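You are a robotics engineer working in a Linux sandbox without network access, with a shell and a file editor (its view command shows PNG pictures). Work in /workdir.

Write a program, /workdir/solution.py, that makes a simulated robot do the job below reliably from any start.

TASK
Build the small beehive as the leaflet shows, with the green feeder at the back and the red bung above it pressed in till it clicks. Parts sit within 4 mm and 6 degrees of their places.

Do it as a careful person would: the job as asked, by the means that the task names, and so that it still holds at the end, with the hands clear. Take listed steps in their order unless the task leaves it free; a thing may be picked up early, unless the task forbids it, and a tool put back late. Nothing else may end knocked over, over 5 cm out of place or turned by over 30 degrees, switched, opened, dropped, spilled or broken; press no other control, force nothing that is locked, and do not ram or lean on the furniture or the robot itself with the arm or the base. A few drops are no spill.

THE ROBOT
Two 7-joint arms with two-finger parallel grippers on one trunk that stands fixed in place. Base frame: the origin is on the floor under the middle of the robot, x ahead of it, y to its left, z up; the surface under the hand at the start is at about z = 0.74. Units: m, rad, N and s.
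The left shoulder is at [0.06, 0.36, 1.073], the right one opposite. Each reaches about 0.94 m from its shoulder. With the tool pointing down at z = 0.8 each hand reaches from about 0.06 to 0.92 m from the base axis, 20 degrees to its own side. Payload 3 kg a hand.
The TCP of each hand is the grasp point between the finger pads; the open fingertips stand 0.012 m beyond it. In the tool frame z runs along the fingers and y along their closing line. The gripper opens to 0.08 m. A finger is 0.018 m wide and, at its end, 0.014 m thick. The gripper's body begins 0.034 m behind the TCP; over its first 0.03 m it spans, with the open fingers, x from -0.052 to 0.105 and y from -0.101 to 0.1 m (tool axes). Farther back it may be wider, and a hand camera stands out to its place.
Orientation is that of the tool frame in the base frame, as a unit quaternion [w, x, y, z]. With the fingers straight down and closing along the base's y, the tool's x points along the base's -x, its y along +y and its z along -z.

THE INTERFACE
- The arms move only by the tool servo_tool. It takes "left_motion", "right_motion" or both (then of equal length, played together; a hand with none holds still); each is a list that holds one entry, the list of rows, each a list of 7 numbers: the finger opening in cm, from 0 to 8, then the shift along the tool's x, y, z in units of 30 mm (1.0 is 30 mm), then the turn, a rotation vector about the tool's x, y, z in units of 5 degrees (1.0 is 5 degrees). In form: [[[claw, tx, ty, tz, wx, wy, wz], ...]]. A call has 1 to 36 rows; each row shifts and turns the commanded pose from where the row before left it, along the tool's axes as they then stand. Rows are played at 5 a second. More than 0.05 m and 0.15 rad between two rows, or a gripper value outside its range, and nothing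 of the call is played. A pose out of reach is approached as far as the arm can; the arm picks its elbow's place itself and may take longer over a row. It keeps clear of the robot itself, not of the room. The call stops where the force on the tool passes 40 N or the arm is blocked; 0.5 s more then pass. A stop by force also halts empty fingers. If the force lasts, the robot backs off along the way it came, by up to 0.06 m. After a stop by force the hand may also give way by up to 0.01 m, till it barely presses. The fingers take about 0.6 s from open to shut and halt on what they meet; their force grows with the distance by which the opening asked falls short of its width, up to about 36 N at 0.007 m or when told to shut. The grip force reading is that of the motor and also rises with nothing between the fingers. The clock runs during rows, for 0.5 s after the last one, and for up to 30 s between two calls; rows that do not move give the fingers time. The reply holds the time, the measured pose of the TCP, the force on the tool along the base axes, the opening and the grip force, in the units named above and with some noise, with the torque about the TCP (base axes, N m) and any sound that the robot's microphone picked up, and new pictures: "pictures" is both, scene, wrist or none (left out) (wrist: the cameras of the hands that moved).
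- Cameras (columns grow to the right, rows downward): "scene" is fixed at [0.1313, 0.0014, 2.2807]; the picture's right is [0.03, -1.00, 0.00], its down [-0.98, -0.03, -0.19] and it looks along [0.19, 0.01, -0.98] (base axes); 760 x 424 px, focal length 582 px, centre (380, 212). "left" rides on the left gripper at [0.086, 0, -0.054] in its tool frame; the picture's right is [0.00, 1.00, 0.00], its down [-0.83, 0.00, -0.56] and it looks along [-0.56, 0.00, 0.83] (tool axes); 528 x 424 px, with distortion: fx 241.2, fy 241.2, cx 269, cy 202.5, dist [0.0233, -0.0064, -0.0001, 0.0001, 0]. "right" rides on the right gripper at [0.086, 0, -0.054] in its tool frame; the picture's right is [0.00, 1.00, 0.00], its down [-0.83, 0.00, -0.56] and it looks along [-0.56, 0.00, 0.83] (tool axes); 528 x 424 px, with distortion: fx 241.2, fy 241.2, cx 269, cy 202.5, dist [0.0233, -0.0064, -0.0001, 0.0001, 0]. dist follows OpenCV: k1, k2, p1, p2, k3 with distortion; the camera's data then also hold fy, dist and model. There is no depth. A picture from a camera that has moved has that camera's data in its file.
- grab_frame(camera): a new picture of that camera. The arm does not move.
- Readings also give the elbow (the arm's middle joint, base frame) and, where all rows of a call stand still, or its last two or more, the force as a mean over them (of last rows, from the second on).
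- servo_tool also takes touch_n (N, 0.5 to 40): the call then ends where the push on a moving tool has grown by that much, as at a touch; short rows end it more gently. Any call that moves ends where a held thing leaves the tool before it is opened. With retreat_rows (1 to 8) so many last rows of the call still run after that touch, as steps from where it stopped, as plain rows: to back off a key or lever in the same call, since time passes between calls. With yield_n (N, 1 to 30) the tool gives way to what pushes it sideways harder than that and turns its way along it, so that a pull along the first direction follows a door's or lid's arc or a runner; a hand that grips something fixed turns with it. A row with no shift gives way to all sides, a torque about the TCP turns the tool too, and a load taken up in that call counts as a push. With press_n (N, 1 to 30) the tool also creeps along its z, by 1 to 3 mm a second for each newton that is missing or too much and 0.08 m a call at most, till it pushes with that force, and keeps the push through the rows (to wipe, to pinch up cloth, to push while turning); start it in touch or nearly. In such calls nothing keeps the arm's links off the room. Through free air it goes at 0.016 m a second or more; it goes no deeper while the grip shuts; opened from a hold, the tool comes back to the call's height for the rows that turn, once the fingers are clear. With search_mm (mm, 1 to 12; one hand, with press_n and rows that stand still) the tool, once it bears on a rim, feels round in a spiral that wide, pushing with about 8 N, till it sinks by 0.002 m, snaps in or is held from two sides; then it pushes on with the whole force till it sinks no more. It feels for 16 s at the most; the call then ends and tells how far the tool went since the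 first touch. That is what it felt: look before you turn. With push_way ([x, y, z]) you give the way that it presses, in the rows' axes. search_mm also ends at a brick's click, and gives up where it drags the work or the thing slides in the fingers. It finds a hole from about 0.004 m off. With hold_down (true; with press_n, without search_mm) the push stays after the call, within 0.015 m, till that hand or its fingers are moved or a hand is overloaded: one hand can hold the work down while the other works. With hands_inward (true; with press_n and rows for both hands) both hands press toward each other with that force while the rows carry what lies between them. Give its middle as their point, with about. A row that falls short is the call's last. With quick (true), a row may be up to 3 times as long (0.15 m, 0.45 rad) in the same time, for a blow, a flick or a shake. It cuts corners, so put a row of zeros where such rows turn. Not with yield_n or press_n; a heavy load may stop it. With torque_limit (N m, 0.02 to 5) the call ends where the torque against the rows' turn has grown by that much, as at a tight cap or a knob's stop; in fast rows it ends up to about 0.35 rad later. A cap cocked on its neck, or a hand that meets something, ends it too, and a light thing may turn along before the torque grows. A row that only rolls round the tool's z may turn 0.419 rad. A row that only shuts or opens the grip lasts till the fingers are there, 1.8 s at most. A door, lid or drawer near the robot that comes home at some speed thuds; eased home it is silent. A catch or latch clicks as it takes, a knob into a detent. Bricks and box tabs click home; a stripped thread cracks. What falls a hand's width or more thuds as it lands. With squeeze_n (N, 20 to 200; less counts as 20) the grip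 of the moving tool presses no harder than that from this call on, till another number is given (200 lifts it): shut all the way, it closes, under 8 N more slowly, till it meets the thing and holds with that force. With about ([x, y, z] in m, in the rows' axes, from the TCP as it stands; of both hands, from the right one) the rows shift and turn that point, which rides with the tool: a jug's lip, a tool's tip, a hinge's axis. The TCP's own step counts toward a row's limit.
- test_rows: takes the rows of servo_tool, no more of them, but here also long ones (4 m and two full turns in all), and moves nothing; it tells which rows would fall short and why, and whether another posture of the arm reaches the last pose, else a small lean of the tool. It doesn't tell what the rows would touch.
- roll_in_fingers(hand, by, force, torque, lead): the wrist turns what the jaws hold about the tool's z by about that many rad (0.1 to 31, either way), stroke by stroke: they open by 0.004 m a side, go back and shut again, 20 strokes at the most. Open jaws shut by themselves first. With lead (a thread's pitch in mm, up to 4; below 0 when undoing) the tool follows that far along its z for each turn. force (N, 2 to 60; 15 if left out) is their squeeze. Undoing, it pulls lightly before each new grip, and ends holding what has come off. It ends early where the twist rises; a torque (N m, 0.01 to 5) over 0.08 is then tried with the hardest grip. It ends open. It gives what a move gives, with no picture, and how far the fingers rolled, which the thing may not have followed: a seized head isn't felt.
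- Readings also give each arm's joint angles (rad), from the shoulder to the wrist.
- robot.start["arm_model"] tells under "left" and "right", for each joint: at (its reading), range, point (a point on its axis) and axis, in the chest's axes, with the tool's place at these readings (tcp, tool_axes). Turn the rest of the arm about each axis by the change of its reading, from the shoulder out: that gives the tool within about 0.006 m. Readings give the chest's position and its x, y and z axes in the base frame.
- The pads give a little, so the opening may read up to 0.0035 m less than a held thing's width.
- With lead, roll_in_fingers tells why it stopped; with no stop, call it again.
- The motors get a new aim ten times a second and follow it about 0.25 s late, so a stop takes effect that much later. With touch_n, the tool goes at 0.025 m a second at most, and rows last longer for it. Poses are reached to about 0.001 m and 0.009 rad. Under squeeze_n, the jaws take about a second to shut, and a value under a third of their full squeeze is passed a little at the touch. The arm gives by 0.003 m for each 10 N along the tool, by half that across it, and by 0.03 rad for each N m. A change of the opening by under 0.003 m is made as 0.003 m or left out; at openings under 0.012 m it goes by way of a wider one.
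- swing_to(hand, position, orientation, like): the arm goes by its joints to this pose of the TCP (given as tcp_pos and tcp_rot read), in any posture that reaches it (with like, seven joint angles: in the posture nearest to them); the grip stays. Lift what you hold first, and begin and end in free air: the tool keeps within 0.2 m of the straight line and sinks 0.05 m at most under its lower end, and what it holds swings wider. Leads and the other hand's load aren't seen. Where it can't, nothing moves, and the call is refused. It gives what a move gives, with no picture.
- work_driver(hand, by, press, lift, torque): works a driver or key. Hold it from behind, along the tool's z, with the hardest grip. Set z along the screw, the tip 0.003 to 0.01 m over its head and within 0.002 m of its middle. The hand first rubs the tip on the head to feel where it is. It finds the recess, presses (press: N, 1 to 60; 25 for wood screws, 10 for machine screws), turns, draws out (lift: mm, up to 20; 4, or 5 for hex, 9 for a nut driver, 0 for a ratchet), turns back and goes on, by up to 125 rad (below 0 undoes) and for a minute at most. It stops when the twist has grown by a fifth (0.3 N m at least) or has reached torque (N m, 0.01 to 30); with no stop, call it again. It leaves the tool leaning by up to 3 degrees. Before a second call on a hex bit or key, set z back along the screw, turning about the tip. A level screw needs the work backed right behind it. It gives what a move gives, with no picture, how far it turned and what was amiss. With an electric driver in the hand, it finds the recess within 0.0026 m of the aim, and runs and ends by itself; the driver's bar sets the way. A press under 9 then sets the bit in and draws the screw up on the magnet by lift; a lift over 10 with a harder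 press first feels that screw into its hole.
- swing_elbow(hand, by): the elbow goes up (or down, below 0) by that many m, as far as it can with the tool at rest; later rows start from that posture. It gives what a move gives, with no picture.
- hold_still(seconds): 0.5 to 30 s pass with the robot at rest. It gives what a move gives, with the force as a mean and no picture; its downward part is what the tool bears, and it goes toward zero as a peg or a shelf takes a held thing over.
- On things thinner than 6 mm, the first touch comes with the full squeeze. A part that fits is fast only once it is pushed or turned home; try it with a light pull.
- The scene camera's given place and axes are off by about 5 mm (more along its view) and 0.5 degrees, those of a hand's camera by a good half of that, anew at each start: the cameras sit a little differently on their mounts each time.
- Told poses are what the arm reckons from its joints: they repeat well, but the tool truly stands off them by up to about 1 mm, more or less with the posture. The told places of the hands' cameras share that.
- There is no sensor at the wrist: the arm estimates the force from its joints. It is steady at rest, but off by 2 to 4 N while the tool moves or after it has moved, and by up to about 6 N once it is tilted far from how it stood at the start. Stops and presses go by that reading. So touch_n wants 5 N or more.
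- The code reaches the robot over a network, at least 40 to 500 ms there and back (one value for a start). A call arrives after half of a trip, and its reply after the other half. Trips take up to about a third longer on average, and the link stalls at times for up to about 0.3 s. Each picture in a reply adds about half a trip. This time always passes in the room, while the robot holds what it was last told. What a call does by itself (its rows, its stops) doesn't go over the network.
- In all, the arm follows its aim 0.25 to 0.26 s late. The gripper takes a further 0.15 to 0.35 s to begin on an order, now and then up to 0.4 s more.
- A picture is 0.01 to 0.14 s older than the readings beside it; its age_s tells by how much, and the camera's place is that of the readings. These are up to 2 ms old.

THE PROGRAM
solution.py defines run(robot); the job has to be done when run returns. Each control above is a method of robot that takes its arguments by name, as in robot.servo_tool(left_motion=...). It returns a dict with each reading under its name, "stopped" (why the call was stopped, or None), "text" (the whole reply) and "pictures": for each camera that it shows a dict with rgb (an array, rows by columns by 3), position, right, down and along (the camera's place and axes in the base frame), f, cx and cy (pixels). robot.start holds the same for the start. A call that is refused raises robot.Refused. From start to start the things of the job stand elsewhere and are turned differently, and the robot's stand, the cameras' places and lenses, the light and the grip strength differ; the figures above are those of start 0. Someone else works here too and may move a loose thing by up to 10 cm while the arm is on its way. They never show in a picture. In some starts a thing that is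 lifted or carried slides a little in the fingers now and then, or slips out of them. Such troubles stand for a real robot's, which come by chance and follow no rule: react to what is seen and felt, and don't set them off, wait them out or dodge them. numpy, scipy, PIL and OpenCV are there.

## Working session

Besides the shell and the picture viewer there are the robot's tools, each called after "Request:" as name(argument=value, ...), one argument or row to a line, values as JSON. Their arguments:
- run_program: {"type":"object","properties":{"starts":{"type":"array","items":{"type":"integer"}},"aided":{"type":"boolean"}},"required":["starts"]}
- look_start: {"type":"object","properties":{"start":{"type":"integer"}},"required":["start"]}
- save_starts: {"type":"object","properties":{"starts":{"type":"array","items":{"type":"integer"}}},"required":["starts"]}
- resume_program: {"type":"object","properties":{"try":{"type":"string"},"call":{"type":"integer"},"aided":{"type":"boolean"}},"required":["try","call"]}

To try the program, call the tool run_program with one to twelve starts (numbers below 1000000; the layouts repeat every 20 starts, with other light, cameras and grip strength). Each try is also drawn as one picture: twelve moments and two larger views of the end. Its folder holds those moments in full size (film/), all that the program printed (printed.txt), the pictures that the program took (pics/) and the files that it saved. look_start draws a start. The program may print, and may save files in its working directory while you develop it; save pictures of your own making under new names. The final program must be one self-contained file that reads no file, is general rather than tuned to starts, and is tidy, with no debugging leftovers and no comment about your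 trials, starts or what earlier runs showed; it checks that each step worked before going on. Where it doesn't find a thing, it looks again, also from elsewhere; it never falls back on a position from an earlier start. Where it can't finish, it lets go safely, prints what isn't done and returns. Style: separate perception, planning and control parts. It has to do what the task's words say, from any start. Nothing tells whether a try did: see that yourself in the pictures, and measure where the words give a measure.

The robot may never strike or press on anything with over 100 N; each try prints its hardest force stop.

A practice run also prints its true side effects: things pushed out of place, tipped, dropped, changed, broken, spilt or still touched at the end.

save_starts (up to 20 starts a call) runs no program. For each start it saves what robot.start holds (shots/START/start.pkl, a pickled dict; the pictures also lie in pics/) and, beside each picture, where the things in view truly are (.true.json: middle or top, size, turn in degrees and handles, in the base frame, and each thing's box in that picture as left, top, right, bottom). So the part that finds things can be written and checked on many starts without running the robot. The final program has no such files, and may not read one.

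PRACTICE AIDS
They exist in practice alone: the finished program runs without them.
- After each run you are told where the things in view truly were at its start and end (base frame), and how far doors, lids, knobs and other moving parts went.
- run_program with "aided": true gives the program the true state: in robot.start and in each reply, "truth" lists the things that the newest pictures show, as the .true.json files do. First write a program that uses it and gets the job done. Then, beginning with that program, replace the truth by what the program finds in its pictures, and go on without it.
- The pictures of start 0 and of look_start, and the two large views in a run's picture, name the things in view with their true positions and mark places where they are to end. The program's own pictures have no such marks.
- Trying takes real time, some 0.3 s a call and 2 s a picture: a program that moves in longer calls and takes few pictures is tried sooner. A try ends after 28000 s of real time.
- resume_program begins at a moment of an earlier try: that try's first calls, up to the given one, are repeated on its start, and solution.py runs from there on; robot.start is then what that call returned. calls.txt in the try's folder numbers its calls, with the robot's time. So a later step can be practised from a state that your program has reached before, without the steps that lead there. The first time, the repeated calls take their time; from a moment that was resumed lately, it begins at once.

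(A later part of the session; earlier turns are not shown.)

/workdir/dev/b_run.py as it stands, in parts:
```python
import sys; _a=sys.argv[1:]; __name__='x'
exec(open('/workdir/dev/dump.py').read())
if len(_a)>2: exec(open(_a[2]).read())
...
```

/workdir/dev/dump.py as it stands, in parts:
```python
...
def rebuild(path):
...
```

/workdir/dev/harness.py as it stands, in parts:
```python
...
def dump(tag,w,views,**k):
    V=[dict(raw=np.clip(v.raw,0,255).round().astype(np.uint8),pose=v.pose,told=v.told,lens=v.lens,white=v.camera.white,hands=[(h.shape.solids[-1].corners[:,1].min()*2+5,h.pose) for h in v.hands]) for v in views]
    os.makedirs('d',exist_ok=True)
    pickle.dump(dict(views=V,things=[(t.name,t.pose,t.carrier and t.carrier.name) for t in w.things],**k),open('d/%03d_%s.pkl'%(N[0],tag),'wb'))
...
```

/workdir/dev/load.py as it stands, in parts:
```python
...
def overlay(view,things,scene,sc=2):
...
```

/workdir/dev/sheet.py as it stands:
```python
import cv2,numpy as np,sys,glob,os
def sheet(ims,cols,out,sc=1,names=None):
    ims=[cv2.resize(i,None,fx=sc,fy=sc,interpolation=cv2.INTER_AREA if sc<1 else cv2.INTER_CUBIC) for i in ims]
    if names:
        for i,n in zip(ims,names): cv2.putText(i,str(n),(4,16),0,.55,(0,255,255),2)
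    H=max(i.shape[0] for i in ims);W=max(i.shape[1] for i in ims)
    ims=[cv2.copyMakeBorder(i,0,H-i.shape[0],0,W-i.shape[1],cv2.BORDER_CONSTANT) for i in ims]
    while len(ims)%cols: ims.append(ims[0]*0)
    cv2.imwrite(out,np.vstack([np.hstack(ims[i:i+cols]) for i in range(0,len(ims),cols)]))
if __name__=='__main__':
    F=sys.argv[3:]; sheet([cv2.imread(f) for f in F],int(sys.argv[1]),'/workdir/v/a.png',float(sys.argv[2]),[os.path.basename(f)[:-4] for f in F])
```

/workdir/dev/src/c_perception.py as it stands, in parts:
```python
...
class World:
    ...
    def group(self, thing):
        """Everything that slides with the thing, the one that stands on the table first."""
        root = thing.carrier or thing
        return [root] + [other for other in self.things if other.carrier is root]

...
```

```bash
cd /workdir/runs; for s in 521 522 526; do echo == $s; grep -n -E "Trouble|INJECT|FAULTS|Stopped|built" 048_start$s/log.txt | cut -c1-220; done; cat ../dev/dump.py; cat ../dev/load.py; cat ../dev/resume_other.py; cat ../dev/resume_part.py; cat ../dev/plan ../dev/plan2
```

```text
== 521
1:  0    0 FAULTS [('feeder', 157), ('comb frame', 268), ('body', 65), ('bung', 187)]
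20: 75  183 PRINT Trouble: could not take the body: the fingers closed to 0 mm.
30: 99  268   stop left INJECTED drop at row 3 of 11 [0.75, 0.3275, 0.907] [-0.9, 1.4, -1.7] []
31: 99  268 PRINT Trouble: the body slipped out of the fingers.
50:154  423   stop left INJECTED drop at row 12 of 16 [0.4242, 0.3477, 0.9931] [-2.9, 1.6, -0.5] ['heard: thud']
51:154  423 PRINT Trouble: the feeder slipped out of the fingers.
79:227  613   stop left INJECTED drop at row 2 of 12 [0.5226, 0.2868, 1.0027] [-2.9, 0.8, -0.1] []
80:227  613 PRINT Trouble: the comb frame slipped out of the fingers.
124:298  911 PRINT Trouble: there is no room to take the comb frame.
173:370 1233 PRINT Trouble: there is no room to take the comb frame.
222:444 1555 PRINT Trouble: there is no room to take the comb frame.
269:516 1872 PRINT Trouble: there is no room to take the comb frame.
309:579 2177 PRINT Trouble: there is no room to take the comb frame.
352:647 2491 PRINT Trouble: there is no room to take the comb frame.
394:714 2806 PRINT Trouble: there is no room to take the comb frame.
435:776 3102 PRINT Trouble: there is no room to take the comb frame.
482:844 3406 PRINT Trouble: there is no room to take the comb frame.
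483:844 3406 PRINT Stopped: gave up on the comb frame. Not done: comb frame, comb frame, comb frame, crown board, bung, queen cage, roof.
== 522
1:  0    0 FAULTS [('comb frame', 157), ('comb frame', 177), ('entrance block', 336), ('queen cage', 97)]
7: 47  118   stop left INJECTED drop at row 4 of 10 [0.571, 0.2614, 0.8967] [-0.4, -0.3, 0.4] []
8: 47  118 PRINT Trouble: the entrance block slipped out of the fingers.
99:262  569   stop left INJECTED drop at row 12 of 16 [0.4933, 0.459, 0.9931] [-0.9, 0.7, -1.4] []
100:262  569 PRINT Trouble: the comb frame slipped out of the fingers.
117:307  678   stop left INJECTED drop at row 0 of 14 [0.504, 0.384, 1.0024] [-3.0, 1.0, 0.3] ['heard: thud']
118:307  678 PRINT Trouble: the comb frame slipped out of the fingers.
156:423  928 PRINT Trouble: could not take the bung: the fingers closed to 0 mm.
184:500 1083   stop right INJECTED drop at row 6 of 18 [0.686, -0.2919, 0.8984] [-0.1, 0.4, -0.6] ['heard: thud']
185:500 1083 PRINT Trouble: the queen cage slipped out of the fingers.
202:534 1185 PRINT Trouble: could not take the queen cage: it is not seen in the fingers as it should be.
210:554 1241 PRINT Trouble: could not take the queen cage: it is not seen in the fingers as it should be.
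240:624 1374 PRINT Trouble: the queen cage would not go into its seat.
248:634 1394 PRINT Trouble: there is no room to take the queen cage.
256:640 1430 PRINT Trouble: there is no room to take the queen cage.
264:647 1469 PRINT Trouble: there is no room to take the queen cage.
272:653 1505 PRINT Trouble: there is no room to take the queen cage.
280:659 1543 PRINT Trouble: there is no room to take the queen cage.
288:666 1582 PRINT Trouble: there is no room to take the queen cage.
289:666 1582 PRINT Stopped: gave up on the queen cage. Not done: queen cage, roof.
== 526
1:  0    0 FAULTS [('feeder', 106), ('comb frame', 123), ('body', 51), ('bung', 72)]
19: 78  190   stop left INJECTED drop at row 1 of 11 [0.7455, 0.1755, 0.8881] [1.1, 0.2, -1.0] []
20: 78  190 PRINT Trouble: the body slipped out of the fingers.
37:127  334   stop left INJECTED drop at row 7 of 16 [0.5082, 0.3107, 0.945] [1.0, -0.8, 1.1] ['heard: thud']
38:127  334 PRINT Trouble: the feeder slipped out of the fingers.
68:198  497   stop left INJECTED drop at row 9 of 16 [0.5097, 0.3437, 0.9638] [-0.8, -0.7, 1.9] ['heard: thud']
69:198  497 PRINT Trouble: the comb frame slipped out of the fingers.
115:324  771   stop right INJECTED drop at row 3 of 18 [0.4482, -0.3615, 0.8345] [0.4, 0.0, -1.0] []
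116:324  771 PRINT Trouble: the bung slipped out of the fingers.
128:346  833 PRINT Trouble: the bung slipped out of the fingers.
159:399 1028 PRINT Trouble: the left arm could not reach its goal.
167:411 1060 PRINT Trouble: there is no room to take the bung.
176:419 1106 PRINT Trouble: there is no room to take the bung.
190:432 1151 PRINT Trouble: there is no room to take the bung.
198:439 1194 PRINT Trouble: there is no room to take the bung.
213:453 1230 PRINT Trouble: there is no room to take the bung.
226:465 1283 PRINT Trouble: there is no room to take the bung.
240:478 1316 PRINT Trouble: there is no room to take the bung.
241:478 1316 PRINT Stopped: gave up on the bung. Not done: bung, queen cage, roof.
"""rebuild the world of a perception dump; usage: dump.py out cols scale files..."""
exec(open('/workdir/dev/load.py').read())
def rebuild(path):
    d=pickle.load(open(path,'rb')); w=World()
    groups,todo=kit(740.); allt=[t for g in groups for t in g]
    names=[t[0] for t in d['things']]
    pool=list(allt); w.things=[]
    for n,p,c in d['things']:
        t=next(t for t in pool if t.name==n); pool.remove(t); t.pose=p; w.things.append(t)
    for t,(n,p,c) in zip(w.things,d['things']): t.carrier=c and next(x for x in w.things if x.name==c)
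    V=[]
    for v in d['views']:
        o=View.__new__(View); o.camera=Camera(); o.camera.white=v['white']; o.raw=v['raw'].astype(np.float32); o.pose=v['pose']; o.told=v['told']; o.lens=v['lens']; o.size=o.raw.shape[1::-1]; o._likeness={}
        o.hands=[Thing('hand',hand_shape(round(abs(a)-29*2 if 0 else handw(a))),p) for a,p in v['hands']]
        V.append(o)
    return w,V,w.things[d['i']],d
def handw(a):  # a = 2*min y of last solid + 5
    return a
if __name__=='__main__':
    ims=[]
    for f in sys.argv[2:]:
        w,V,t,d=rebuild(f)
        for v in V:
            im=overlay(v,list({*w.group(t),t,*(w.group(t.receiver) if getattr(t,'receiver',None) and 'loc' not in f else [])}),w.things)
            px,_=v.project(t.middle[None]); c=np.clip(px[0]*2 if v is not V[0] or "held" not in f else np.array([528,300]),(320,260),(1056-320,848-260)).astype(int)
            im=im[c[1]-260:c[1]+260,c[0]-320:c[0]+320].copy(); cv2.putText(im,os.path.basename(f),(5,20),0,.6,(0,255,255),2); ims.append(im)
    n=int(sys.argv[1])
    while len(ims)%n: ims.append(ims[0]*0)
    cv2.imwrite('/workdir/v/a.png',np.vstack([np.hstack(ims[i:i+n]) for i in range(0,len(ims),n)]))
import sys,pickle,glob,time,os
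sys.path.insert(0,'/workdir/dev')
_files=sorted(glob.glob('/workdir/dev/src/*.py'))
for _f in _files: exec(compile(open(_f).read(),_f,'exec'))
from sheet import sheet
np.set_printoptions(precision=2,suppress=True,linewidth=170)
def overlay(view,things,scene,sc=2):
    im=np.clip(255*(np.clip(view.raw[...,::-1]/view.camera.white.max()*.8,0,1))**0.8,0,255).astype(np.uint8); im=cv2.resize(im,None,fx=sc,fy=sc,interpolation=cv2.INTER_CUBIC)
    for t in things:
        l=outline(view,t,scene)
        if not len(l.points): continue
        px,d=view.project(apply(t.pose,l.points)); m=norm(find_edges(l,3)-px,axis=1); ok=m<l.zoom
        for p,o in zip(px,ok): cv2.circle(im,tuple(((p+.5)*sc-.5).round().astype(int)),1+(sc>2),(0,255,0) if o else (255,0,255),-1)
    return im
# resumes a run made without the harness, with the world model of another run of the same start; dev/plan2: "run call count"
def _run(robot):
    r=dict(robot.r.hold_still(seconds=0.5)); run,n,count=open('/workdir/dev/plan2').read().split()
    f=glob.glob('/workdir/runs/%s/d/%03d_state_*.pkl'%(run,int(n)))[0]; d=pickle.load(open(f,'rb'))
    robot.start=dict(r,arm_model=d['model']); b=Builder(robot); part=restore(b,f)
    for a in b.arms.values(): a.reading=r; a.aim=a.pose; a.opening=a.width
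    try:
        i=b.parts.index(part); b.find(part)
        for p in b.parts[i:i+int(count)]: b.persist(p,b.install)
        print('done')
    except Trouble as t: print('Stopped',t)
    b.withdraw()
# resumes at a state snapshot; dev/plan holds "run call [parts to install]" lines, picked by the hand positions
def _run(robot):
    r=dict(robot.r.hold_still(seconds=0.5)); here=np.r_[r['left_tcp_pos'],r['right_tcp_pos']]; best=None
    for l in open('/workdir/dev/plan'):
        run,n,count=l.split(); f=sorted(glob.glob('/workdir/runs/%s/d/%03d_state_*.pkl'%(run,int(n))))[0]; d=pickle.load(open(f,'rb'))
        e=norm(here-np.r_[d['arms']['left'][4]['left_tcp_pos'],d['arms']['right'][4]['right_tcp_pos']])
        if best is None or e<best[0]: best=e,f,d,int(count),int(n)
    e,f,d,count,N[0]=best; robot.start=dict(r,arm_model=d['model']); b=Builder(robot); part=restore(b,f); NOTE('RESUME',f,e)
    for a in b.arms.values(): a.reading=r
    try:
        i=b.parts.index(part)
        if 'find' in f: b.find(part)
        for p in b.parts[i:i+count]: b.persist(p,b.install)
        if count>1: b.persist(b.stand,b.put_back)
        print('done')
    except Trouble as t: print('Stopped',t)
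    b.withdraw()
032_start16 460 1
042_start312 273 1
```

```bash
cd /workdir/runs; sed -n 1,70p 048_start520/log.txt | cut -c1-200; echo; sed -n 200,246p 048_start523/log.txt | cut -c1-220
```

```text
  0    0 FAULTS [('entrance block', 62), ('comb frame', 98), ('bung', 56), ('roof', 59)]
  3    7   short ['right hand out of reach, approached as far as the arm can: row 1']
 34   75 discover [] 739.43 [array([ 2.7,  3.8, -1. ,  0.1, -0.2,  0.1]), array([-1.1, -1.3, -4.4, -0. , -0. ,  0.1])] 20s usable 31715
 34   75 plan entrance block ('left', 1.9, array([ 0. ,  0. , 14.5]), 0) 0.3s
 36  101   short ['left hand out of reach, approached as far as the arm can: row 1']
 37  102   short ['left hand out of reach, approached as far as the arm can: row 1']
 39  104 locate entrance block True 0.8 [481.  517.8 747.4] 66.6 0.1s
 46  117 held entrance block 0.91 [-0.  -0.3 -0.2 -0.   0.  -0.2] 0.0s
 48  123   stop left INJECTED drop at row 2 of 13 [0.4807, 0.5177, 0.8176] [-2.3, 0.4, -3.0] []
 48  123 PRINT Trouble: the entrance block slipped out of the fingers.
 51  129   short ['left hand out of reach, approached as far as the arm can: row 1']
 52  130   short ['left hand out of reach, approached as far as the arm can: row 1']
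 55  136   short ['left hand out of reach, approached as far as the arm can: row 1']
 58  140 locate body True 0.66 [634.4 357.2 797.3] 93.8 0.3s
 58  140 landed entrance block 0.92 [359.1 291.  -26.6  -1.4   0.1 -10.2] 2.2s
 58  140 landed entrance block 0.92 [359.1 291.  -26.6  -1.4   0.1 -10.2] 2.4s
 58  140 fallen entrance block True [472.9 521.2 747.1] 0 7.6s
 58  140 plan entrance block ('left', 1.9, array([ 0. ,  0. , 14.5]), 0) 0.2s
 61  157 locate entrance block True 0.8 [472.8 520.5 747.3] 73.1 0.1s
 68  170 held entrance block 0.91 [-0.  -0.  -0.2 -0.   0.   0. ] 0.0s
 73  184 held entrance block 0.91 [ 0.1 -0.3 -0.1 -0.   0.  -0.1] 0.0s
 73  184 hive floor 0.88 [-1.6 -0.1  1.1  0.1  0.2 -0.1] floor [642.5 137.5 767.7] 0.1s
 75  189   lowered entrance block [-0.3  0.   0.2 -0.3  0.2  0.1] 0
 76  189 held entrance block 0.56 [ 0.3 -0.2 -0.1  0.   0.4 -0.1] 0.1s
 84  202 hive floor 0.77 [ 0.2  0.1 -0.1 -0.  -0.2  0.1] entrance block [718.5 128.4 775.7] 0.3s
 84  202 landed entrance block 0.72 [ 0.2  0.1  1.   0.1 -0.3 -0.4] 0.6s
 84  202 plan body ('left', 0.2, array([64.5,  0. , 95. ]), 0) 0.1s
 86  207 hive floor 0.83 [ 0.5 -0.4 -0.7  0.   0.  -0.1] entrance block [719.3 128.9 774.9] 0.1s
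 86  207 plan body ('left', 0.2, array([64.5,  0. , 95. ]), 0) 0.1s
 88  210 locate body True 0.73 [635.9 357.  796.7] 93.9 2.1s
 99  235   short ['right hand out of reach, approached as far as the arm can: row 1']
 99  235 held body 0.76 [-0.5  0.  -0.1  0.   0.1  0. ] 0.9s
104  247 held body 0.84 [ 0.  -0.   5.9 -0.3 -0.1  0. ] 0.1s
108  255   lowered body [-0.1  0.2 -1.2 -0.1  0.   0.3] 0
109  255 held body 0.9 [ 0.3 -0.1  0.4  0.  -0.1 -0.1] 0.0s
116  265 hive floor 0.34 [ 0.  0.  0. -0.  0.  0.] entrance block [719.3 128.9 774.9] 0.4s
116  265 landed body 0.32 [-6.8 -2.8  3.  -2.6  1.4 -0.1] 2.7s
116  265 PRINT Trouble: the body is not seen in its place.
123  289 locate floor True 0.51 [650.6 138.8 770.5] 83.7 0.6s
123  289 locate roof True 0.81 [553.  -89.2 781.5] 105.9 0.1s
123  289 landed body 0.74 [-3.5 -3.2  4.  -3.  -0.2 -0.7] 12.8s
123  289 landed body 0.74 [-3.5 -3.2  4.  -3.  -0.2 -0.7] 16.2s
123  289 fallen body True [633.2 136.3 847.6] 3 33.4s
123  289 plan body ('left', 0.3, array([64.5,  0. , 95. ]), 0) 0.1s
125  322 hive floor 0.49 [-0.  0.  0.  0.  0. -0.] entrance block [727.  130.5 778.6] 0.2s
131  338 locate roof True 0.82 [553.4 -89.1 781.8] 105.9 0.1s
131  338 locate floor True 0.52 [650.8 138.1 770.5] 83.8 11.8s
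133  353 hive floor 0.48 [ 0. -0.  0.  0. -0.  0.] entrance block [727.2 129.9 778.6] 0.2s
139  369 locate roof True 0.63 [554.4 -88.5 782. ] 105.9 0.1s
139  369 locate floor True 0.55 [650.5 137.1 770.2] 83.9 11.0s
141  384 hive floor 0.49 [ 0.  0.  0.  0. -0.  0.] entrance block [726.7 129.  778.2] 0.3s
147  400 locate roof True 0.72 [553.7 -89.2 781.5] 106.0 0.1s
147  400 locate floor True 0.58 [649.8 135.9 770.6] 83.2 11.3s
147  400 PRINT Trouble: the hive could not be measured.
153  427 locate floor True 0.55 [649.6 135.8 770.3] 83.2 0.7s
153  427 locate roof True 0.62 [554.5 -88.4 782. ] 106.0 0.1s
153  427 landed body 0.73 [-0.1 -4.2  3.9 -3.1 -0.7 -0.1] 11.5s
153  427 landed body 0.73 [-0.1 -4.2  3.9 -3.1 -0.7 -0.1] 17.2s
153  427 fallen body True [633.6 136.5 847.3] 3 33.1s
153  427 plan body ('left', 0.3, array([64.5,  0. , 95. ]), 0) 0.1s
155  461 hive floor 0.52 [-1.8 -1.  -1.2 -0.   0.4 -0.4] entrance block [726.4 124.4 777.2] 0.3s
155  461 plan body ('left', 0.3, array([64.5,  0. , 95. ]), 0) 0.1s
157  463 locate body True 0.51 [634.4 136.2 846.5] 83.2 10.8s
167  496 held body 0.84 [-0.   0.  -0.2  0.1 -0.2  0.1] 0.1s
170  499 held body 0.67 [-0.2 -0.1  0.6 -0.4 -0.3  0.1] 0.1s
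173  506   stop left stopped in row 6 (left hand): the held thing left the tool [0.6408, 0.2012, 0.9524] [-0.9, 0.2, -1.5] []
173  506 PRINT Trouble: the body slipped out of the fingers.
181  528 locate floor False 0.04 [649.9 134.3 769.1] 82.8 0.3s
181  528 locate floor False 0.04 [649.9 134.3 769.1] 82.8 2.8s
181  528 landed body 0.76 [ 29.5 -15.1   6.5  -2.   -8.5   1.9] 16.0s

512 1170   short ['right hand out of reach, approached as far as the arm can: row 1']
515 1173 hive floor 0.88 [ 0.5  0.7 -0.2  0.1  0.1 -0. ] bung [615.3  13.2 904. ] 0.9s
515 1173 landed bung 0.92 [ 0.  -0.2  5.  -0.3  0.6  0.1] 0.1s
527 1198   stop left None [0.6155, 0.0132, 0.9224] [-2.4, 1.8, 22.2] ['heard: snap']
534 1209 hive floor 0.89 [-0.5  0.2 -0.  -0.   0.   0.1] bung [616.   13.4 899.1] 0.8s
534 1209 landed bung 0.94 [ 0.1  0.1  0.8  0.2 -0.5  0.1] 0.1s
534 1209 plan queen cage ('right', 3.3, array([ 0. ,  0. , 57.6]), 24) 0.4s
537 1217 locate queen cage False 0.13 [ 318.6 -351.3  767.1] 0.0 0.1s
537 1217 PRINT Trouble: the queen cage is not where it was.
539 1223   short ['left hand out of reach, approached as far as the arm can: row 1']
546 1241   short ['right hand out of reach, approached as far as the arm can: row 1']
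547 1241 locate cage block True 0.9 [ 420.1 -324.9  754.3] 0.1 0.1s
547 1241 landed queen cage 0.91 [ 454.3  160.1 -104.7   79.6   33.1    2.2] 1.7s
547 1241 landed queen cage 0.89 [ 454.3  160.1 -105.1   78.9   32.8    2.2] 1.8s
547 1241 fallen queen cage True [ 293.  -341.1  750.1] 85 7.3s
547 1241 plan queen cage ('left', 7.3, array([-4.2,  7.4, 22. ]), 90) 1.4s
550 1264   short ['left hand out of reach, approached as far as the arm can: row 1']
552 1268 locate queen cage True 0.82 [ 292.1 -339.9  750.1] -113.5 0.1s
559 1282 held queen cage 0.3 [-0.1 -0.  -0.6  0.  -0.1  0. ] 0.0s
562 1287 PRINT Trouble: could not take the queen cage: it is not seen in the fingers as it should be.
570 1310 locate cage block True 0.91 [ 420.  -325.3  754.3] 0.1 0.1s
570 1310 landed queen cage 0.89 [ 452.8  159.  -106.2   79.    31.2    0.9] 0.1s
570 1310 landed queen cage 0.89 [ 452.8  159.  -106.2   79.    31.2    0.9] 0.1s
570 1310 fallen queen cage True [ 293.7 -338.4  749.3] 85 4.0s
570 1310 plan queen cage ('left', 8.2, array([-2.1,  7.9, 24.2]), 75) 0.9s
572 1329   short ['left hand out of reach, approached as far as the arm can: row 29 (row 29: the arm would meet the other arm; short by 0.011 m and 0.035 rad)']
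572 1329 PRINT Trouble: the left arm could not reach its goal.
574 1337   short ['left hand out of reach, approached as far as the arm can: row 1']
575 1338   short ['left hand out of reach, approached as far as the arm can: row 1']
576 1345   swing [0.23, -0.817, -0.754, 2.571, -0.553, 1.283, -0.162] None
582 1359 locate cage block True 0.91 [ 420.  -325.3  754.4] 0.0 0.1s
582 1359 landed queen cage 0.85 [ 453.3  159.  -106.4   78.4   30.4    0.5] 1.9s
582 1359 landed queen cage 0.85 [ 453.3  159.  -106.4   78.4   30.4    0.5] 1.9s
582 1359 fallen queen cage True [ 293.5 -338.5  749.5] 84 7.8s
582 1359 plan queen cage ('left', 8.2, array([-2.1,  7.9, 24.2]), 75) 0.8s
584 1381   short ['left hand out of reach, approached as far as the arm can: row 29 (row 29: the arm would meet the other arm; short by 0.011 m and 0.035 rad)']
584 1381 PRINT Trouble: the left arm could not reach its goal.
591 1404   short ['right hand out of reach, approached as far as the arm can: row 1']
592 1404 locate cage block True 0.93 [ 420.1 -325.   754.4] -0.4 0.1s
592 1404 landed queen cage 0.91 [ 452.8  159.3 -106.8   78.2   30.5    0.6] 0.1s
592 1404 landed queen cage 0.91 [ 452.8  159.3 -106.8   78.2   30.5    0.6] 0.1s
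592 1404 fallen queen cage True [ 294.  -338.4  749.2] 84 4.2s
592 1404 plan queen cage ('left', 8.2, array([-2.1,  7.9, 24.2]), 75) 0.8s
594 1422   short ['left hand out of reach, approached as far as the arm can: row 29 (row 29: the arm would meet the other arm; short by 0.02 m and 0.07 rad)']
594 1422 PRINT Trouble: the left arm could not reach its goal.
601 1440 locate cage block True 0.93 [ 420.1 -325.2  754.4] -0.0 0.1s
601 1440 landed queen cage 0.81 [ 453.1  159.4 -107.4   78.3   30.3    0.4] 2.1s
```

```bash
cd /workdir/runs; sed -n 184,250p 048_start522/log.txt | cut -c1-200; echo; sed -n 112,168p 048_start526/log.txt | cut -c1-220
```

```text
500 1083   stop right INJECTED drop at row 6 of 18 [0.686, -0.2919, 0.8984] [-0.1, 0.4, -0.6] ['heard: thud']
500 1083 PRINT Trouble: the queen cage slipped out of the fingers.
507 1098 locate roof True 0.86 [673.5 -68.8 781.2] 179.2 0.1s
507 1098 locate cage block True 0.85 [ 519.9 -223.6  754.6] -0.1 0.1s
507 1098 landed queen cage 0.82 [ -99.   475.7 -107.2  -76.1  -34.5    1.8] 3.3s
507 1098 landed queen cage 0.83 [  99.2 -476.  -107.5   75.9   34.4    1.8] 3.3s
507 1098 fallen queen cage True [ 698.7 -319.6  749.4] 83 10.9s
507 1098 plan queen cage None 0.0s
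507 1098 room_for queen cage None 0.0s
507 1098 way_out queen cage ('queen cage', 'right', 0, array([-10.7,  25. ,  31. ]), 0, array([ 20.7, -77.3,   0. ]), array([-0., -0.,  0.])) 1.9s
520 1146 locate cage block True 0.84 [ 519.6 -223.4  754.6] 0.2 0.1s
520 1146 landed queen cage 0.86 [-495.3   26.  -109.2   17.4  -79.3   -3.9] 2.4s
520 1146 landed queen cage 0.91 [-495.2   26.  -109.4   17.1  -79.1   -4.1] 2.5s
520 1146 fallen queen cage True [ 701.9 -328.8  748.6] 81 8.4s
520 1146 plan queen cage ('right', 5.3, array([ 8.2,  2.2, 22. ]), 90) 0.9s
522 1164   short ['right hand out of reach, approached as far as the arm can: row 1']
524 1168 locate queen cage True 0.65 [ 701.8 -331.2  748.5] 54.3 0.1s
531 1180 held queen cage 0.4 [-0.6 -0.1 -0.4  0.  -0.1  0. ] 0.0s
534 1185 PRINT Trouble: could not take the queen cage: it is not seen in the fingers as it should be.
541 1201 locate cage block True 0.87 [ 519.9 -223.5  754.5] -0.2 0.0s
541 1201 landed queen cage 0.85 [-496.2   25.8 -108.9   17.5  -79.7   -3.8] 2.5s
541 1201 landed queen cage 0.85 [-496.2   25.8 -108.9   17.5  -79.7   -3.8] 2.5s
541 1201 fallen queen cage True [ 702.5 -329.7  748.8] 82 8.8s
541 1201 plan queen cage ('right', 5.6, array([ 6.1,  1.6, 23.7]), 75) 1.5s
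544 1224 locate queen cage True 0.64 [ 701.6 -330.3  748.8] 52.7 0.1s
551 1236 held queen cage 0.37 [ 0.7 -0.1  0.5  0.  -0.1 -0. ] 0.0s
554 1241 PRINT Trouble: could not take the queen cage: it is not seen in the fingers as it should be.
561 1255 locate cage block True 0.86 [ 519.6 -223.6  754.6] 0.2 0.1s
561 1255 landed queen cage 0.87 [-495.6   25.9 -110.    17.7  -79.7   -3.6] 0.1s
561 1255 landed queen cage 0.87 [-495.6   25.9 -110.    17.7  -79.7   -3.6] 0.1s
561 1255 fallen queen cage True [ 702.4 -329.1  747.7] 82 4.1s
561 1255 plan queen cage ('right', 5.8, array([ 7.9,  2.1, 24.2]), 75) 0.8s
564 1270 locate queen cage True 0.54 [ 701.5 -330.6  747.7] 52.9 0.1s
571 1282 held queen cage 0.41 [ 0.1 -0.1  0.2  0.   0.  -0. ] 0.0s
577 1300 held queen cage 0.51 [-0.1 -0.1 -0.2  0.  20.4  0. ] 0.2s
591 1327 held queen cage 0.71 [ 0.2  0.1 -0.7 -0.   0.2 -0. ] 0.0s
591 1327 hive floor 0.79 [ 1.4 -0.6  0.1 -0.1 -0.2 -0.2] bung [686.9 114.9 898.9] 0.5s
593 1331   lowered queen cage [ -7.6   0.2 -34.9   0.1  -0.   -0.1] 0
596 1334 held queen cage 0.65 [ 0.7  0.1 -0.1 -0.1  0.2 -0. ] 0.0s
596 1334 hive floor 0.79 [ 0.   0.2 -0.   0.1  0.   0.2] bung [687.  115.1 898.9] 0.5s
598 1338   lowered queen cage [ -7.7   0.1 -34.6  -0.2   0.1   0.1] 0
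601 1341 held queen cage 0.7 [ 0.7  0.1  0.4 -0.1 -0.  -0. ] 0.0s
601 1341 hive floor 0.77 [-0.2 -0.1  0.1  0.  -0.   0.2] bung [686.9 115.6 899.1] 0.5s
603 1345   lowered queen cage [ -8.   -0.1 -32.6   0.2  -0.    0.2] 0
606 1348 held queen cage 0.64 [-0.3 -0.  -0.3  0.  -0.1 -0. ] 0.0s
606 1348 hive floor 0.78 [-0.2 -0.1  0.   0.1 -0.   0.2] bung [686.7 116.1 899.2] 0.5s
608 1352   lowered queen cage [ -7.2   0.5 -35.   -0.2  -0.3   0. ] 0
611 1355 held queen cage 0.69 [ 0.6 -0.1  0.2  0.   0.  -0. ] 0.0s
611 1355 hive floor 0.78 [-1.4 -0.3 -0.  -0.   0.1 -0.3] bung [686.4 116.9 899.1] 0.5s
613 1358   lowered queen cage [ -7.5   0.3 -33.6   0.1   0.1  -0.3] 0
616 1362 held queen cage 0.62 [ 0.6 -0.1  0.   0.   0.2 -0. ] 0.0s
616 1362 hive floor 0.74 [-0.5  0.1 -0.2  0.   0.1 -0. ] bung [686.4 117.1 898.9] 0.4s
618 1365   lowered queen cage [ -8.1  -0.3 -33.7  -0.2  -0.2   0.3] 0
621 1368 held queen cage 0.56 [ 0.8 -0.   0.2 -0.   0.1 -0. ] 0.0s
621 1368 hive floor 0.78 [ 0.1 -0.2  0.3  0.  -0.1  0.1] bung [686.2 117.4 899.3] 0.5s
623 1372   lowered queen cage [ -7.3   0.5 -32.6   0.2   0.   -0.2] 0
624 1374 PRINT Trouble: the queen cage would not go into its seat.
634 1394 locate floor True 0.86 [602.2 151.2 767.4] -91.8 1.1s
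634 1394 landed queen cage 0.73 [ -1.8  -8.4  45.  -78.   18.    5.7] 6.0s
634 1394 landed queen cage 0.74 [-8.4  2.  44.6 18.  77.4  5.6] 6.6s
634 1394 fallen queen cage True [619.3 179.8 904.2] 79 16.6s
634 1394 plan queen cage None 0.5s
634 1394 room_for queen cage None 0.0s
634 1394 way_out queen cage None 2.3s
634 1394 PRINT Trouble: there is no room to take the queen cage.
640 1430 locate floor True 0.94 [602.3 150.9 767.3] -91.7 1.1s
640 1430 landed queen cage 0.58 [-8.5  3.7 44.6 27.2 75.1 -6.1] 5.9s

312  742 plan bung ('right', 2.0, array([ 0. ,  0. , 20.5]), 0) 0.4s
315  752 locate bung True 0.88 [ 448.7 -360.8  749.3] -0.0 0.0s
322  764 held bung 0.79 [-0.6  0.  -0.5  0.  -0.1 -0. ] 0.0s
324  771   stop right INJECTED drop at row 3 of 18 [0.4482, -0.3615, 0.8345] [0.4, 0.0, -1.0] []
324  771 PRINT Trouble: the bung slipped out of the fingers.
330  787   short ['right hand out of reach, approached as far as the arm can: row 1']
333  793   short ['right hand out of reach, approached as far as the arm can: row 1']
334  793 locate queen cage True 0.83 [ 375.4 -312.9  767.1] -0.0 0.1s
334  793 locate cage block True 0.9 [ 520.1 -324.9  754.5] 0.2 0.1s
334  793 landed bung 0.95 [-157.4 -369.5 -148.4   -0.3   -0.6    2. ] 2.3s
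334  793 landed bung 0.95 [-157.4 -369.5 -148.4   -0.3   -0.6    2. ] 2.1s
334  793 fallen bung True [ 451.8 -362.2  749.6] 0 8.8s
334  793 plan bung ('right', 2.0, array([ 0. ,  0. , 20.5]), 0) 0.4s
337  812 locate bung True 0.89 [ 451.6 -362.   749.5] 0.0 0.0s
344  825 held bung 0.78 [-0.5 -0.  -0.4  0.  -0.1 -0. ] 0.0s
346  833   stop right stopped in row 18 (right hand): the held thing left the tool [0.4516, -0.3621, 0.9536] [2.4, -0.3, -0.8] ['heard: thud']
346  833 PRINT Trouble: the bung slipped out of the fingers.
353  847 locate queen cage True 0.9 [ 375.4 -312.7  767.1] -0.0 0.0s
353  847 locate cage block True 0.9 [ 523.9 -324.4  754.6] 4.9 0.0s
353  847 landed bung 0.85 [ -49.2  161.1 -134.8   -4.2   90.1    3.3] 2.9s
353  847 landed bung 0.89 [ -49.2  160.9 -134.6  -10.6   89.3   -2.8] 3.3s
353  847 fallen bung True [ 530.2 -137.4  753.6] 90 10.3s
353  847 plan bung None 3.6s
353  847 room_for bung None 0.0s
353  847 way_out bung ('bung', 'right', 0, array([-27.7,  -4.3,  10.2]), 0, array([-56.6, -56.6,  -0. ]), array([-0., -0., -0.])) 3.5s
366  903 locate floor True 0.87 [538.9  34.3 767.2] -91.9 1.2s
366  903 locate roof True 0.8 [ 694.8 -242.5  780.8] 4.0 0.1s
366  903 locate queen cage True 0.91 [ 374.5 -312.7  767.1] -0.0 0.1s
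366  903 locate cage block True 0.91 [ 523.7 -324.5  754.6] 4.6 0.1s
366  903 landed bung 0.91 [ 182.2   48.4 -135.4   89.4    8.3   -1.4] 1.7s
366  903 landed bung 0.9 [ 182.3   48.4 -135.5   89.9    7.7   -2.1] 1.7s
366  903 fallen bung True [ 515.1 -151.4  752.8] 90 7.3s
366  903 plan bung None 5.7s
366  903 room_for bung None 0.0s
366  903 way_out bung ('bung', 'right', 0, array([-3.1, 27.7, 10. ]), 0, array([-69.3, -40. ,  -0. ]), array([ 0.,  0., -0.])) 2.6s
379  960 locate floor True 0.84 [539.   34.2 767.2] -91.9 1.1s
379  960 locate roof True 0.79 [ 694.7 -242.5  780.5] 3.9 0.1s
379  960 locate queen cage True 0.87 [ 374.4 -312.6  767.1] -0.0 0.1s
379  960 locate cage block True 0.9 [ 523.7 -324.4  754.7] 4.8 0.1s
379  960 landed bung 0.92 [ -96.1  205.4 -135.3   20.8   84.4    1.9] 1.8s
379  960 landed bung 0.93 [ -96.2  205.4 -135.3   20.9   84.7    1.8] 1.8s
379  960 fallen bung True [ 484.2 -170.3  753.4] 87 8.2s
379  960 plan bung ('right', 10.8, array([-5.8,  1.6,  5. ]), 135) 8.3s
383  992 locate bung True 0.72 [ 483.5 -170.6  753.4] -177.1 0.1s
390 1006 held bung 0.72 [-0.5 -0.2 -0.   0.  -0.  -0. ] 0.0s
396 1023 held bung 0.76 [ 0.9 -0.1 -1.1  0.  -4.9 -0. ] 0.2s
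399 1028   short ['left hand out of reach, approached as far as the arm can: row 3 (row 3: joint 6 at its end (1 is at the shoulder); short by 0.004 m and 0.0 rad)']
399 1028 PRINT Trouble: the left arm could not reach its goal.
411 1060 locate floor True 0.88 [538.8  33.9 767.4] -91.8 1.3s
411 1060 landed bung 0.8 [-30.7 -74.1  19.8  26.6 -87.   -3.1] 6.1s
411 1060 landed bung 0.81 [-31.3 -74.1  19.1  26.6 -83.   -2. ] 6.3s
411 1060 fallen bung True [534.9   0.8 908.9] 87 17.3s
411 1060 plan bung None 1.0s
411 1060 room_for bung None 0.0s
411 1060 way_out bung None 2.1s
411 1060 PRINT Trouble: there is no room to take the bung.
413 1090   short ['right hand out of reach, approached as far as the arm can: row 1']
```

```bash
cd /workdir/runs/048_start520; ls; ls d | head -60; cat printed.txt | head -30; sed -n 70,100p log.txt | cut -c1-200; cd /workdir/dev; python dump.py 3 ../runs/048_start520/d/086_hive.pkl ../runs/048_start520/d/104_held.pkl ../runs/048_start520/d/109_held.pkl ../runs/048_start520/d/116_hive.pkl
```

```text
calls.txt
d
film
film.png
hist.pkl
log.txt
pics
printed.txt
solution.py
034_state_install.pkl
039_loc.pkl
046_held.pkl
048_state_find.pkl
058_fallen.pkl
058_landed.pkl
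058_loc.pkl
058_state_install.pkl
061_loc.pkl
068_held.pkl
073_held.pkl
073_hive.pkl
076_held.pkl
084_hive.pkl
084_landed.pkl
084_state_install.pkl
086_hive.pkl
088_loc.pkl
099_held.pkl
104_held.pkl
109_held.pkl
116_hive.pkl
116_landed.pkl
116_state_find.pkl
123_fallen.pkl
123_landed.pkl
123_loc.pkl
123_state_install.pkl
125_hive.pkl
125_state_find.pkl
131_loc.pkl
133_hive.pkl
133_state_find.pkl
139_loc.pkl
141_hive.pkl
141_state_find.pkl
147_loc.pkl
147_state_find.pkl
153_fallen.pkl
153_landed.pkl
153_loc.pkl
153_state_install.pkl
155_hive.pkl
157_loc.pkl
167_held.pkl
170_held.pkl
173_state_find.pkl
181_fallen.pkl
181_landed.pkl
181_loc.pkl
181_state_install.pkl
183_hive.pkl
185_loc.pkl
195_held.pkl
200_held.pkl
205_held.pkl
212_hive.pkl
212_landed.pkl
212_state_install.pkl
214_loc.pkl
Trouble: the entrance block slipped out of the fingers.
Trouble: the body is not seen in its place.
Trouble: the hive could not be measured.
Trouble: the body slipped out of the fingers.
Trouble: the comb frame slipped out of the fingers.
Trouble: the comb frame slipped out of the fingers.
Trouble: the comb frame slipped out of the fingers.
Trouble: the comb frame slipped out of the fingers.
Trouble: the bung slipped out of the fingers.
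Trouble: the roof slipped out of the fingers.
The hive is built.
181  528 landed body 0.76 [ 29.5 -15.1   6.5  -2.   -8.5   1.9] 16.0s
181  528 landed body 0.76 [ 29.5 -15.1   6.5  -2.   -8.5   1.9] 17.9s
181  528 fallen body True [648.7 155.7 848. ] 9 38.5s
181  528 plan body ('left', 0.4, array([64.5,  0. , 95. ]), 0) 0.2s
183  560 hive floor 0.73 [-6.7  5.4 -1.9 -0.2 -0.1 -5.6] entrance block [718.8 110.  775.6] 0.1s
183  560 plan body ('left', 0.4, array([64.5,  0. , 95. ]), 0) 0.1s
185  562 locate body True 0.73 [649.8 155.7 847.5] 84.8 3.1s
195  587 held body 0.84 [-0.2  0.1  0.1  0.   0.1 -0.1] 1.0s
200  597 held body 0.83 [-0.2 -0.3 -0.2 -0.2  0.   0.1] 0.1s
204  606   lowered body [-0.  -0.4 -0.5  0.1 -0.1  0.2] 0
205  606 held body 0.89 [-0.4  0.6 -0.  -0.1  0.1 -0. ] 0.0s
212  615 hive floor 0.73 [ 0.5  0.4 -0.2  0.1 -0.   0. ] entrance block [718.1 110.2 775.3] 0.4s
212  615 landed body 0.8 [-0.1  0.3  0.   0.1  0.  -0.2] 2.6s
212  615 plan feeder ('left', 3.8, array([ 0.,  0., 85.]), 0) 0.3s
214  622 locate feeder True 0.68 [410.  271.4 793.1] 4.9 2.3s
221  637 held feeder 0.83 [ 0.2  0.2 -0.3  0.   0.1 -0. ] 0.0s
226  649 held feeder 0.8 [-0.4 -0.4  0.1 -0.  -0.3 -0.3] 0.0s
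226  649 hive floor 0.66 [-1.3  0.7  0.5  0.   0.  -0. ] entrance block [717.3 109.2 775.8] 0.3s
228  656   lowered feeder [  0.2   0.6 -16.    0.    0.    0.1] 16
229  656 held feeder 0.84 [-0.  -0.2  0.2 -0.  -0.6  0.1] 0.1s
235  662 hive floor 0.72 [ 0.5 -0.2 -0.2 -0.1 -0.  -0. ] entrance block [717.7 109.6 775.8] 0.5s
235  662 landed feeder 0.72 [ 1.9  0.3  0.5  0.  -0.4  0.2] 0.8s
235  662 plan comb frame ('left', 3.9, array([ 0.,  0., 85.]), 0) 0.1s
237  669 locate comb frame True 0.77 [404.2 338.8 793. ] 4.9 2.2s
244  684 held comb frame 0.89 [-0.3  0.2  0.1 -0.  -0.   0.1] 0.0s
246  691   stop left INJECTED drop at row 6 of 16 [0.4047, 0.3386, 0.9371] [-0.2, -0.2, -1.6] ['heard: thud']
246  691 PRINT Trouble: the comb frame slipped out of the fingers.
250  704   short ['left hand out of reach, approached as far as the arm can: row 1']
255  715   short ['left hand out of reach, approached as far as the arm can: row 1']
256  715 locate frame stand True 0.67 [409.  271.9 790.1] 5.0 0.5s
256  715 landed comb frame 0.76 [155.7 229.4 -50.2   1.   -0.6 -72.1] 4.1s
```

View /workdir/v/a.png

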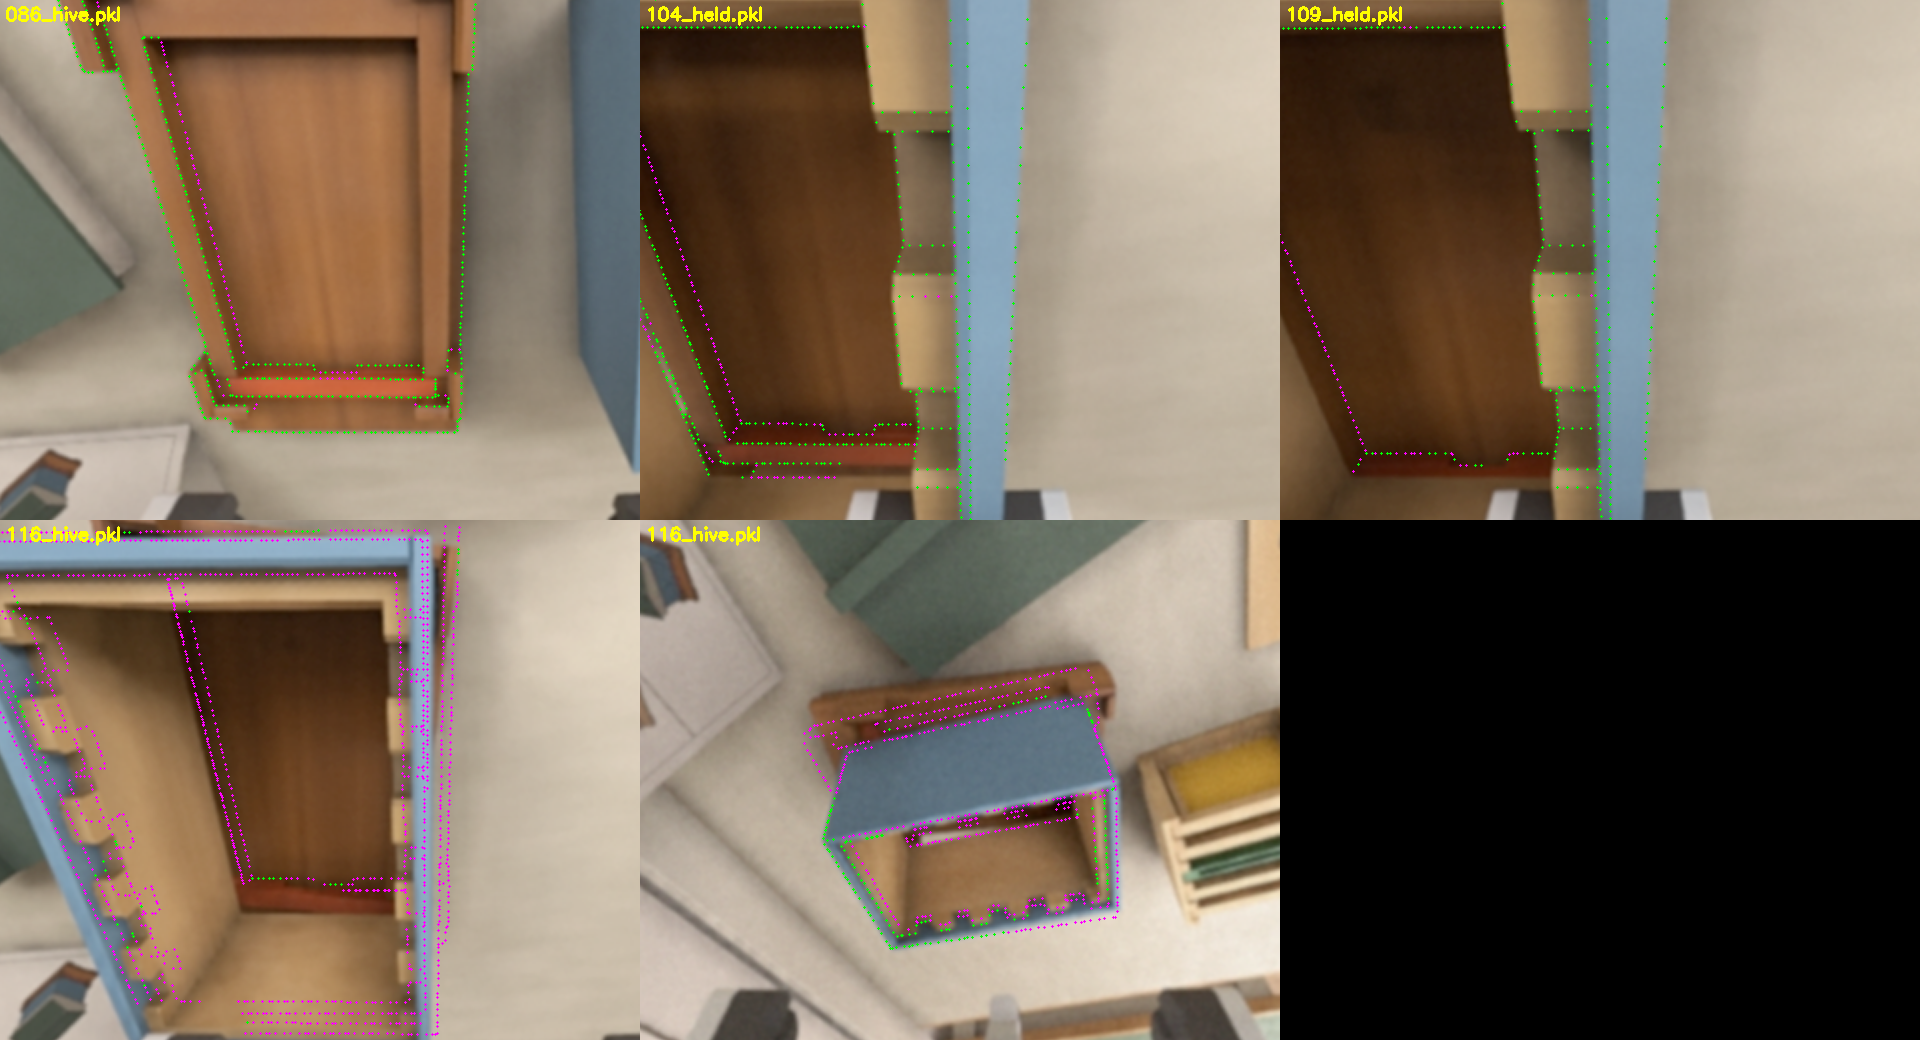

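```bash
cd /workdir/dev; cat t_hist.py; python t_hist.py ../runs/048_start520 104 118 left; sed -n 104,120p ../runs/048_start520/calls.txt | cut -c1-200; ls ../runs/048_start520/pics | head -40
```

```text
import pickle,sys,numpy as np
run,a,b,h=sys.argv[1:5]
for n,name,r,held in pickle.load(open('/workdir/runs/%s/hist.pkl'%run,'rb')):
    if int(a)<=n<=int(b) and h+'_tcp_pos' in r: print(n,name,r['time'],np.round(np.array(r[h+'_tcp_pos'])*1000,1),r[h+'_contact_force'],r[h+'_gripper_width'],str(r['stopped'])[:60])
105 servo_tool 251.4 [634.3 204.4 905.9] [-0.2, -0.7, -5.3] 0.0139 None
107 servo_tool 253.4 [634.3 204.1 899.9] [-0.3, -0.1, -4.8] 0.0139 None
108 servo_tool 255.3 [634.1 204.5 885.5] [0.6, 1.2, 0.8] 0.0139 None
110 servo_tool 258.8 [633.1 202.8 886. ] [-1.1, -0.9, -0.6] 0.034 None
111 servo_tool 259.8 [633.  202.8 885.9] [-1.0, -0.8, -0.7] 0.034 None
112 servo_tool 261.9 [633.6 204.1 923.3] [-0.4, -0.9, -1.7] 0.034 None
113 servo_tool 263.8 [633.5 204.  940.1] [-1.4, 0.6, -1.7] 0.0799 None
114 servo_tool 265.2 [ 633.9  204.  1003.1] [-1.7, 0.5, -1.6] 0.0799 None
117 servo_tool 273.5 [ 633.9  204.  1003.1] [-1.5, 0.3, -2.4] 0.0799 None
118 servo_tool 279.4 [ 718.9  139.8 1043.4] [-1.5, 1.0, -0.3] 0.0799 None
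104 247.0 s grab_frame
105 251.4 s servo_tool
106 251.8 s grab_frame
107 253.4 s servo_tool
108 255.3 s servo_tool
109 255.6 s grab_frame
110 258.8 s servo_tool
111 259.8 s servo_tool
112 261.9 s servo_tool
113 263.8 s servo_tool
114 265.2 s servo_tool
115 265.5 s grab_frame
116 266.0 s grab_frame
117 273.5 s servo_tool
118 279.4 s servo_tool
119 279.7 s grab_frame
120 284.1 s servo_tool
000_left.json
000_left.png
000_right.json
000_right.png
000_scene.json
000_scene.png
008_left.json
008_left.png
011_left.json
011_left.png
013_left.json
013_left.png
016_left.json
016_left.png
018_left.json
018_left.png
022_left.json
022_left.png
027_right.json
027_right.png
030_right.json
030_right.png
032_right.json
032_right.png
035_right.json
035_right.png
037_right.json
037_right.png
041_right.json
041_right.png
050_left.json
050_left.png
059_left.json
059_left.png
068_left.json
068_left.png
072_left.json
072_left.png
074_left.json
074_left.png
```

```bash
cd /workdir/runs/048_start520; ls pics | grep png | sed -n 20,34p | tr '\n' ' '; cd /workdir/dev; cat > t_full.py <<'E'
exec(open('/workdir/dev/dump.py').read().split("if __name__")[0])
ims=[]
for f in sys.argv[2:]:
    w,V,t,d=rebuild(f)
    for v in V:
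        im=overlay(v,list({*w.group(t),t,*(w.group(t.receiver) if getattr(t,'receiver',None) and 'loc' not in f else [])}),w.things)
        cv2.putText(im,os.path.basename(f),(5,20),0,.6,(0,255,255),2); ims.append(im)
n=int(sys.argv[1])
while len(ims)%n: ims.append(ims[0]*0)
cv2.imwrite('/workdir/v/a.png',np.vstack([np.hstack(ims[i:i+n]) for i in range(0,len(ims),n)]))
E
python t_full.py 2 ../runs/048_start520/d/104_held.pkl ../runs/048_start520/d/109_held.pkl ../runs/048_start520/d/116_hive.pkl
```

```text
074_left.png 078_left.png 086_left.png 092_left.png 096_left.png 103_left.png 105_right.png 108_left.png 110_left.png 118_left.png 120_right.png 129_left.png 131_right.png 134_left.png 141_left.png 
```

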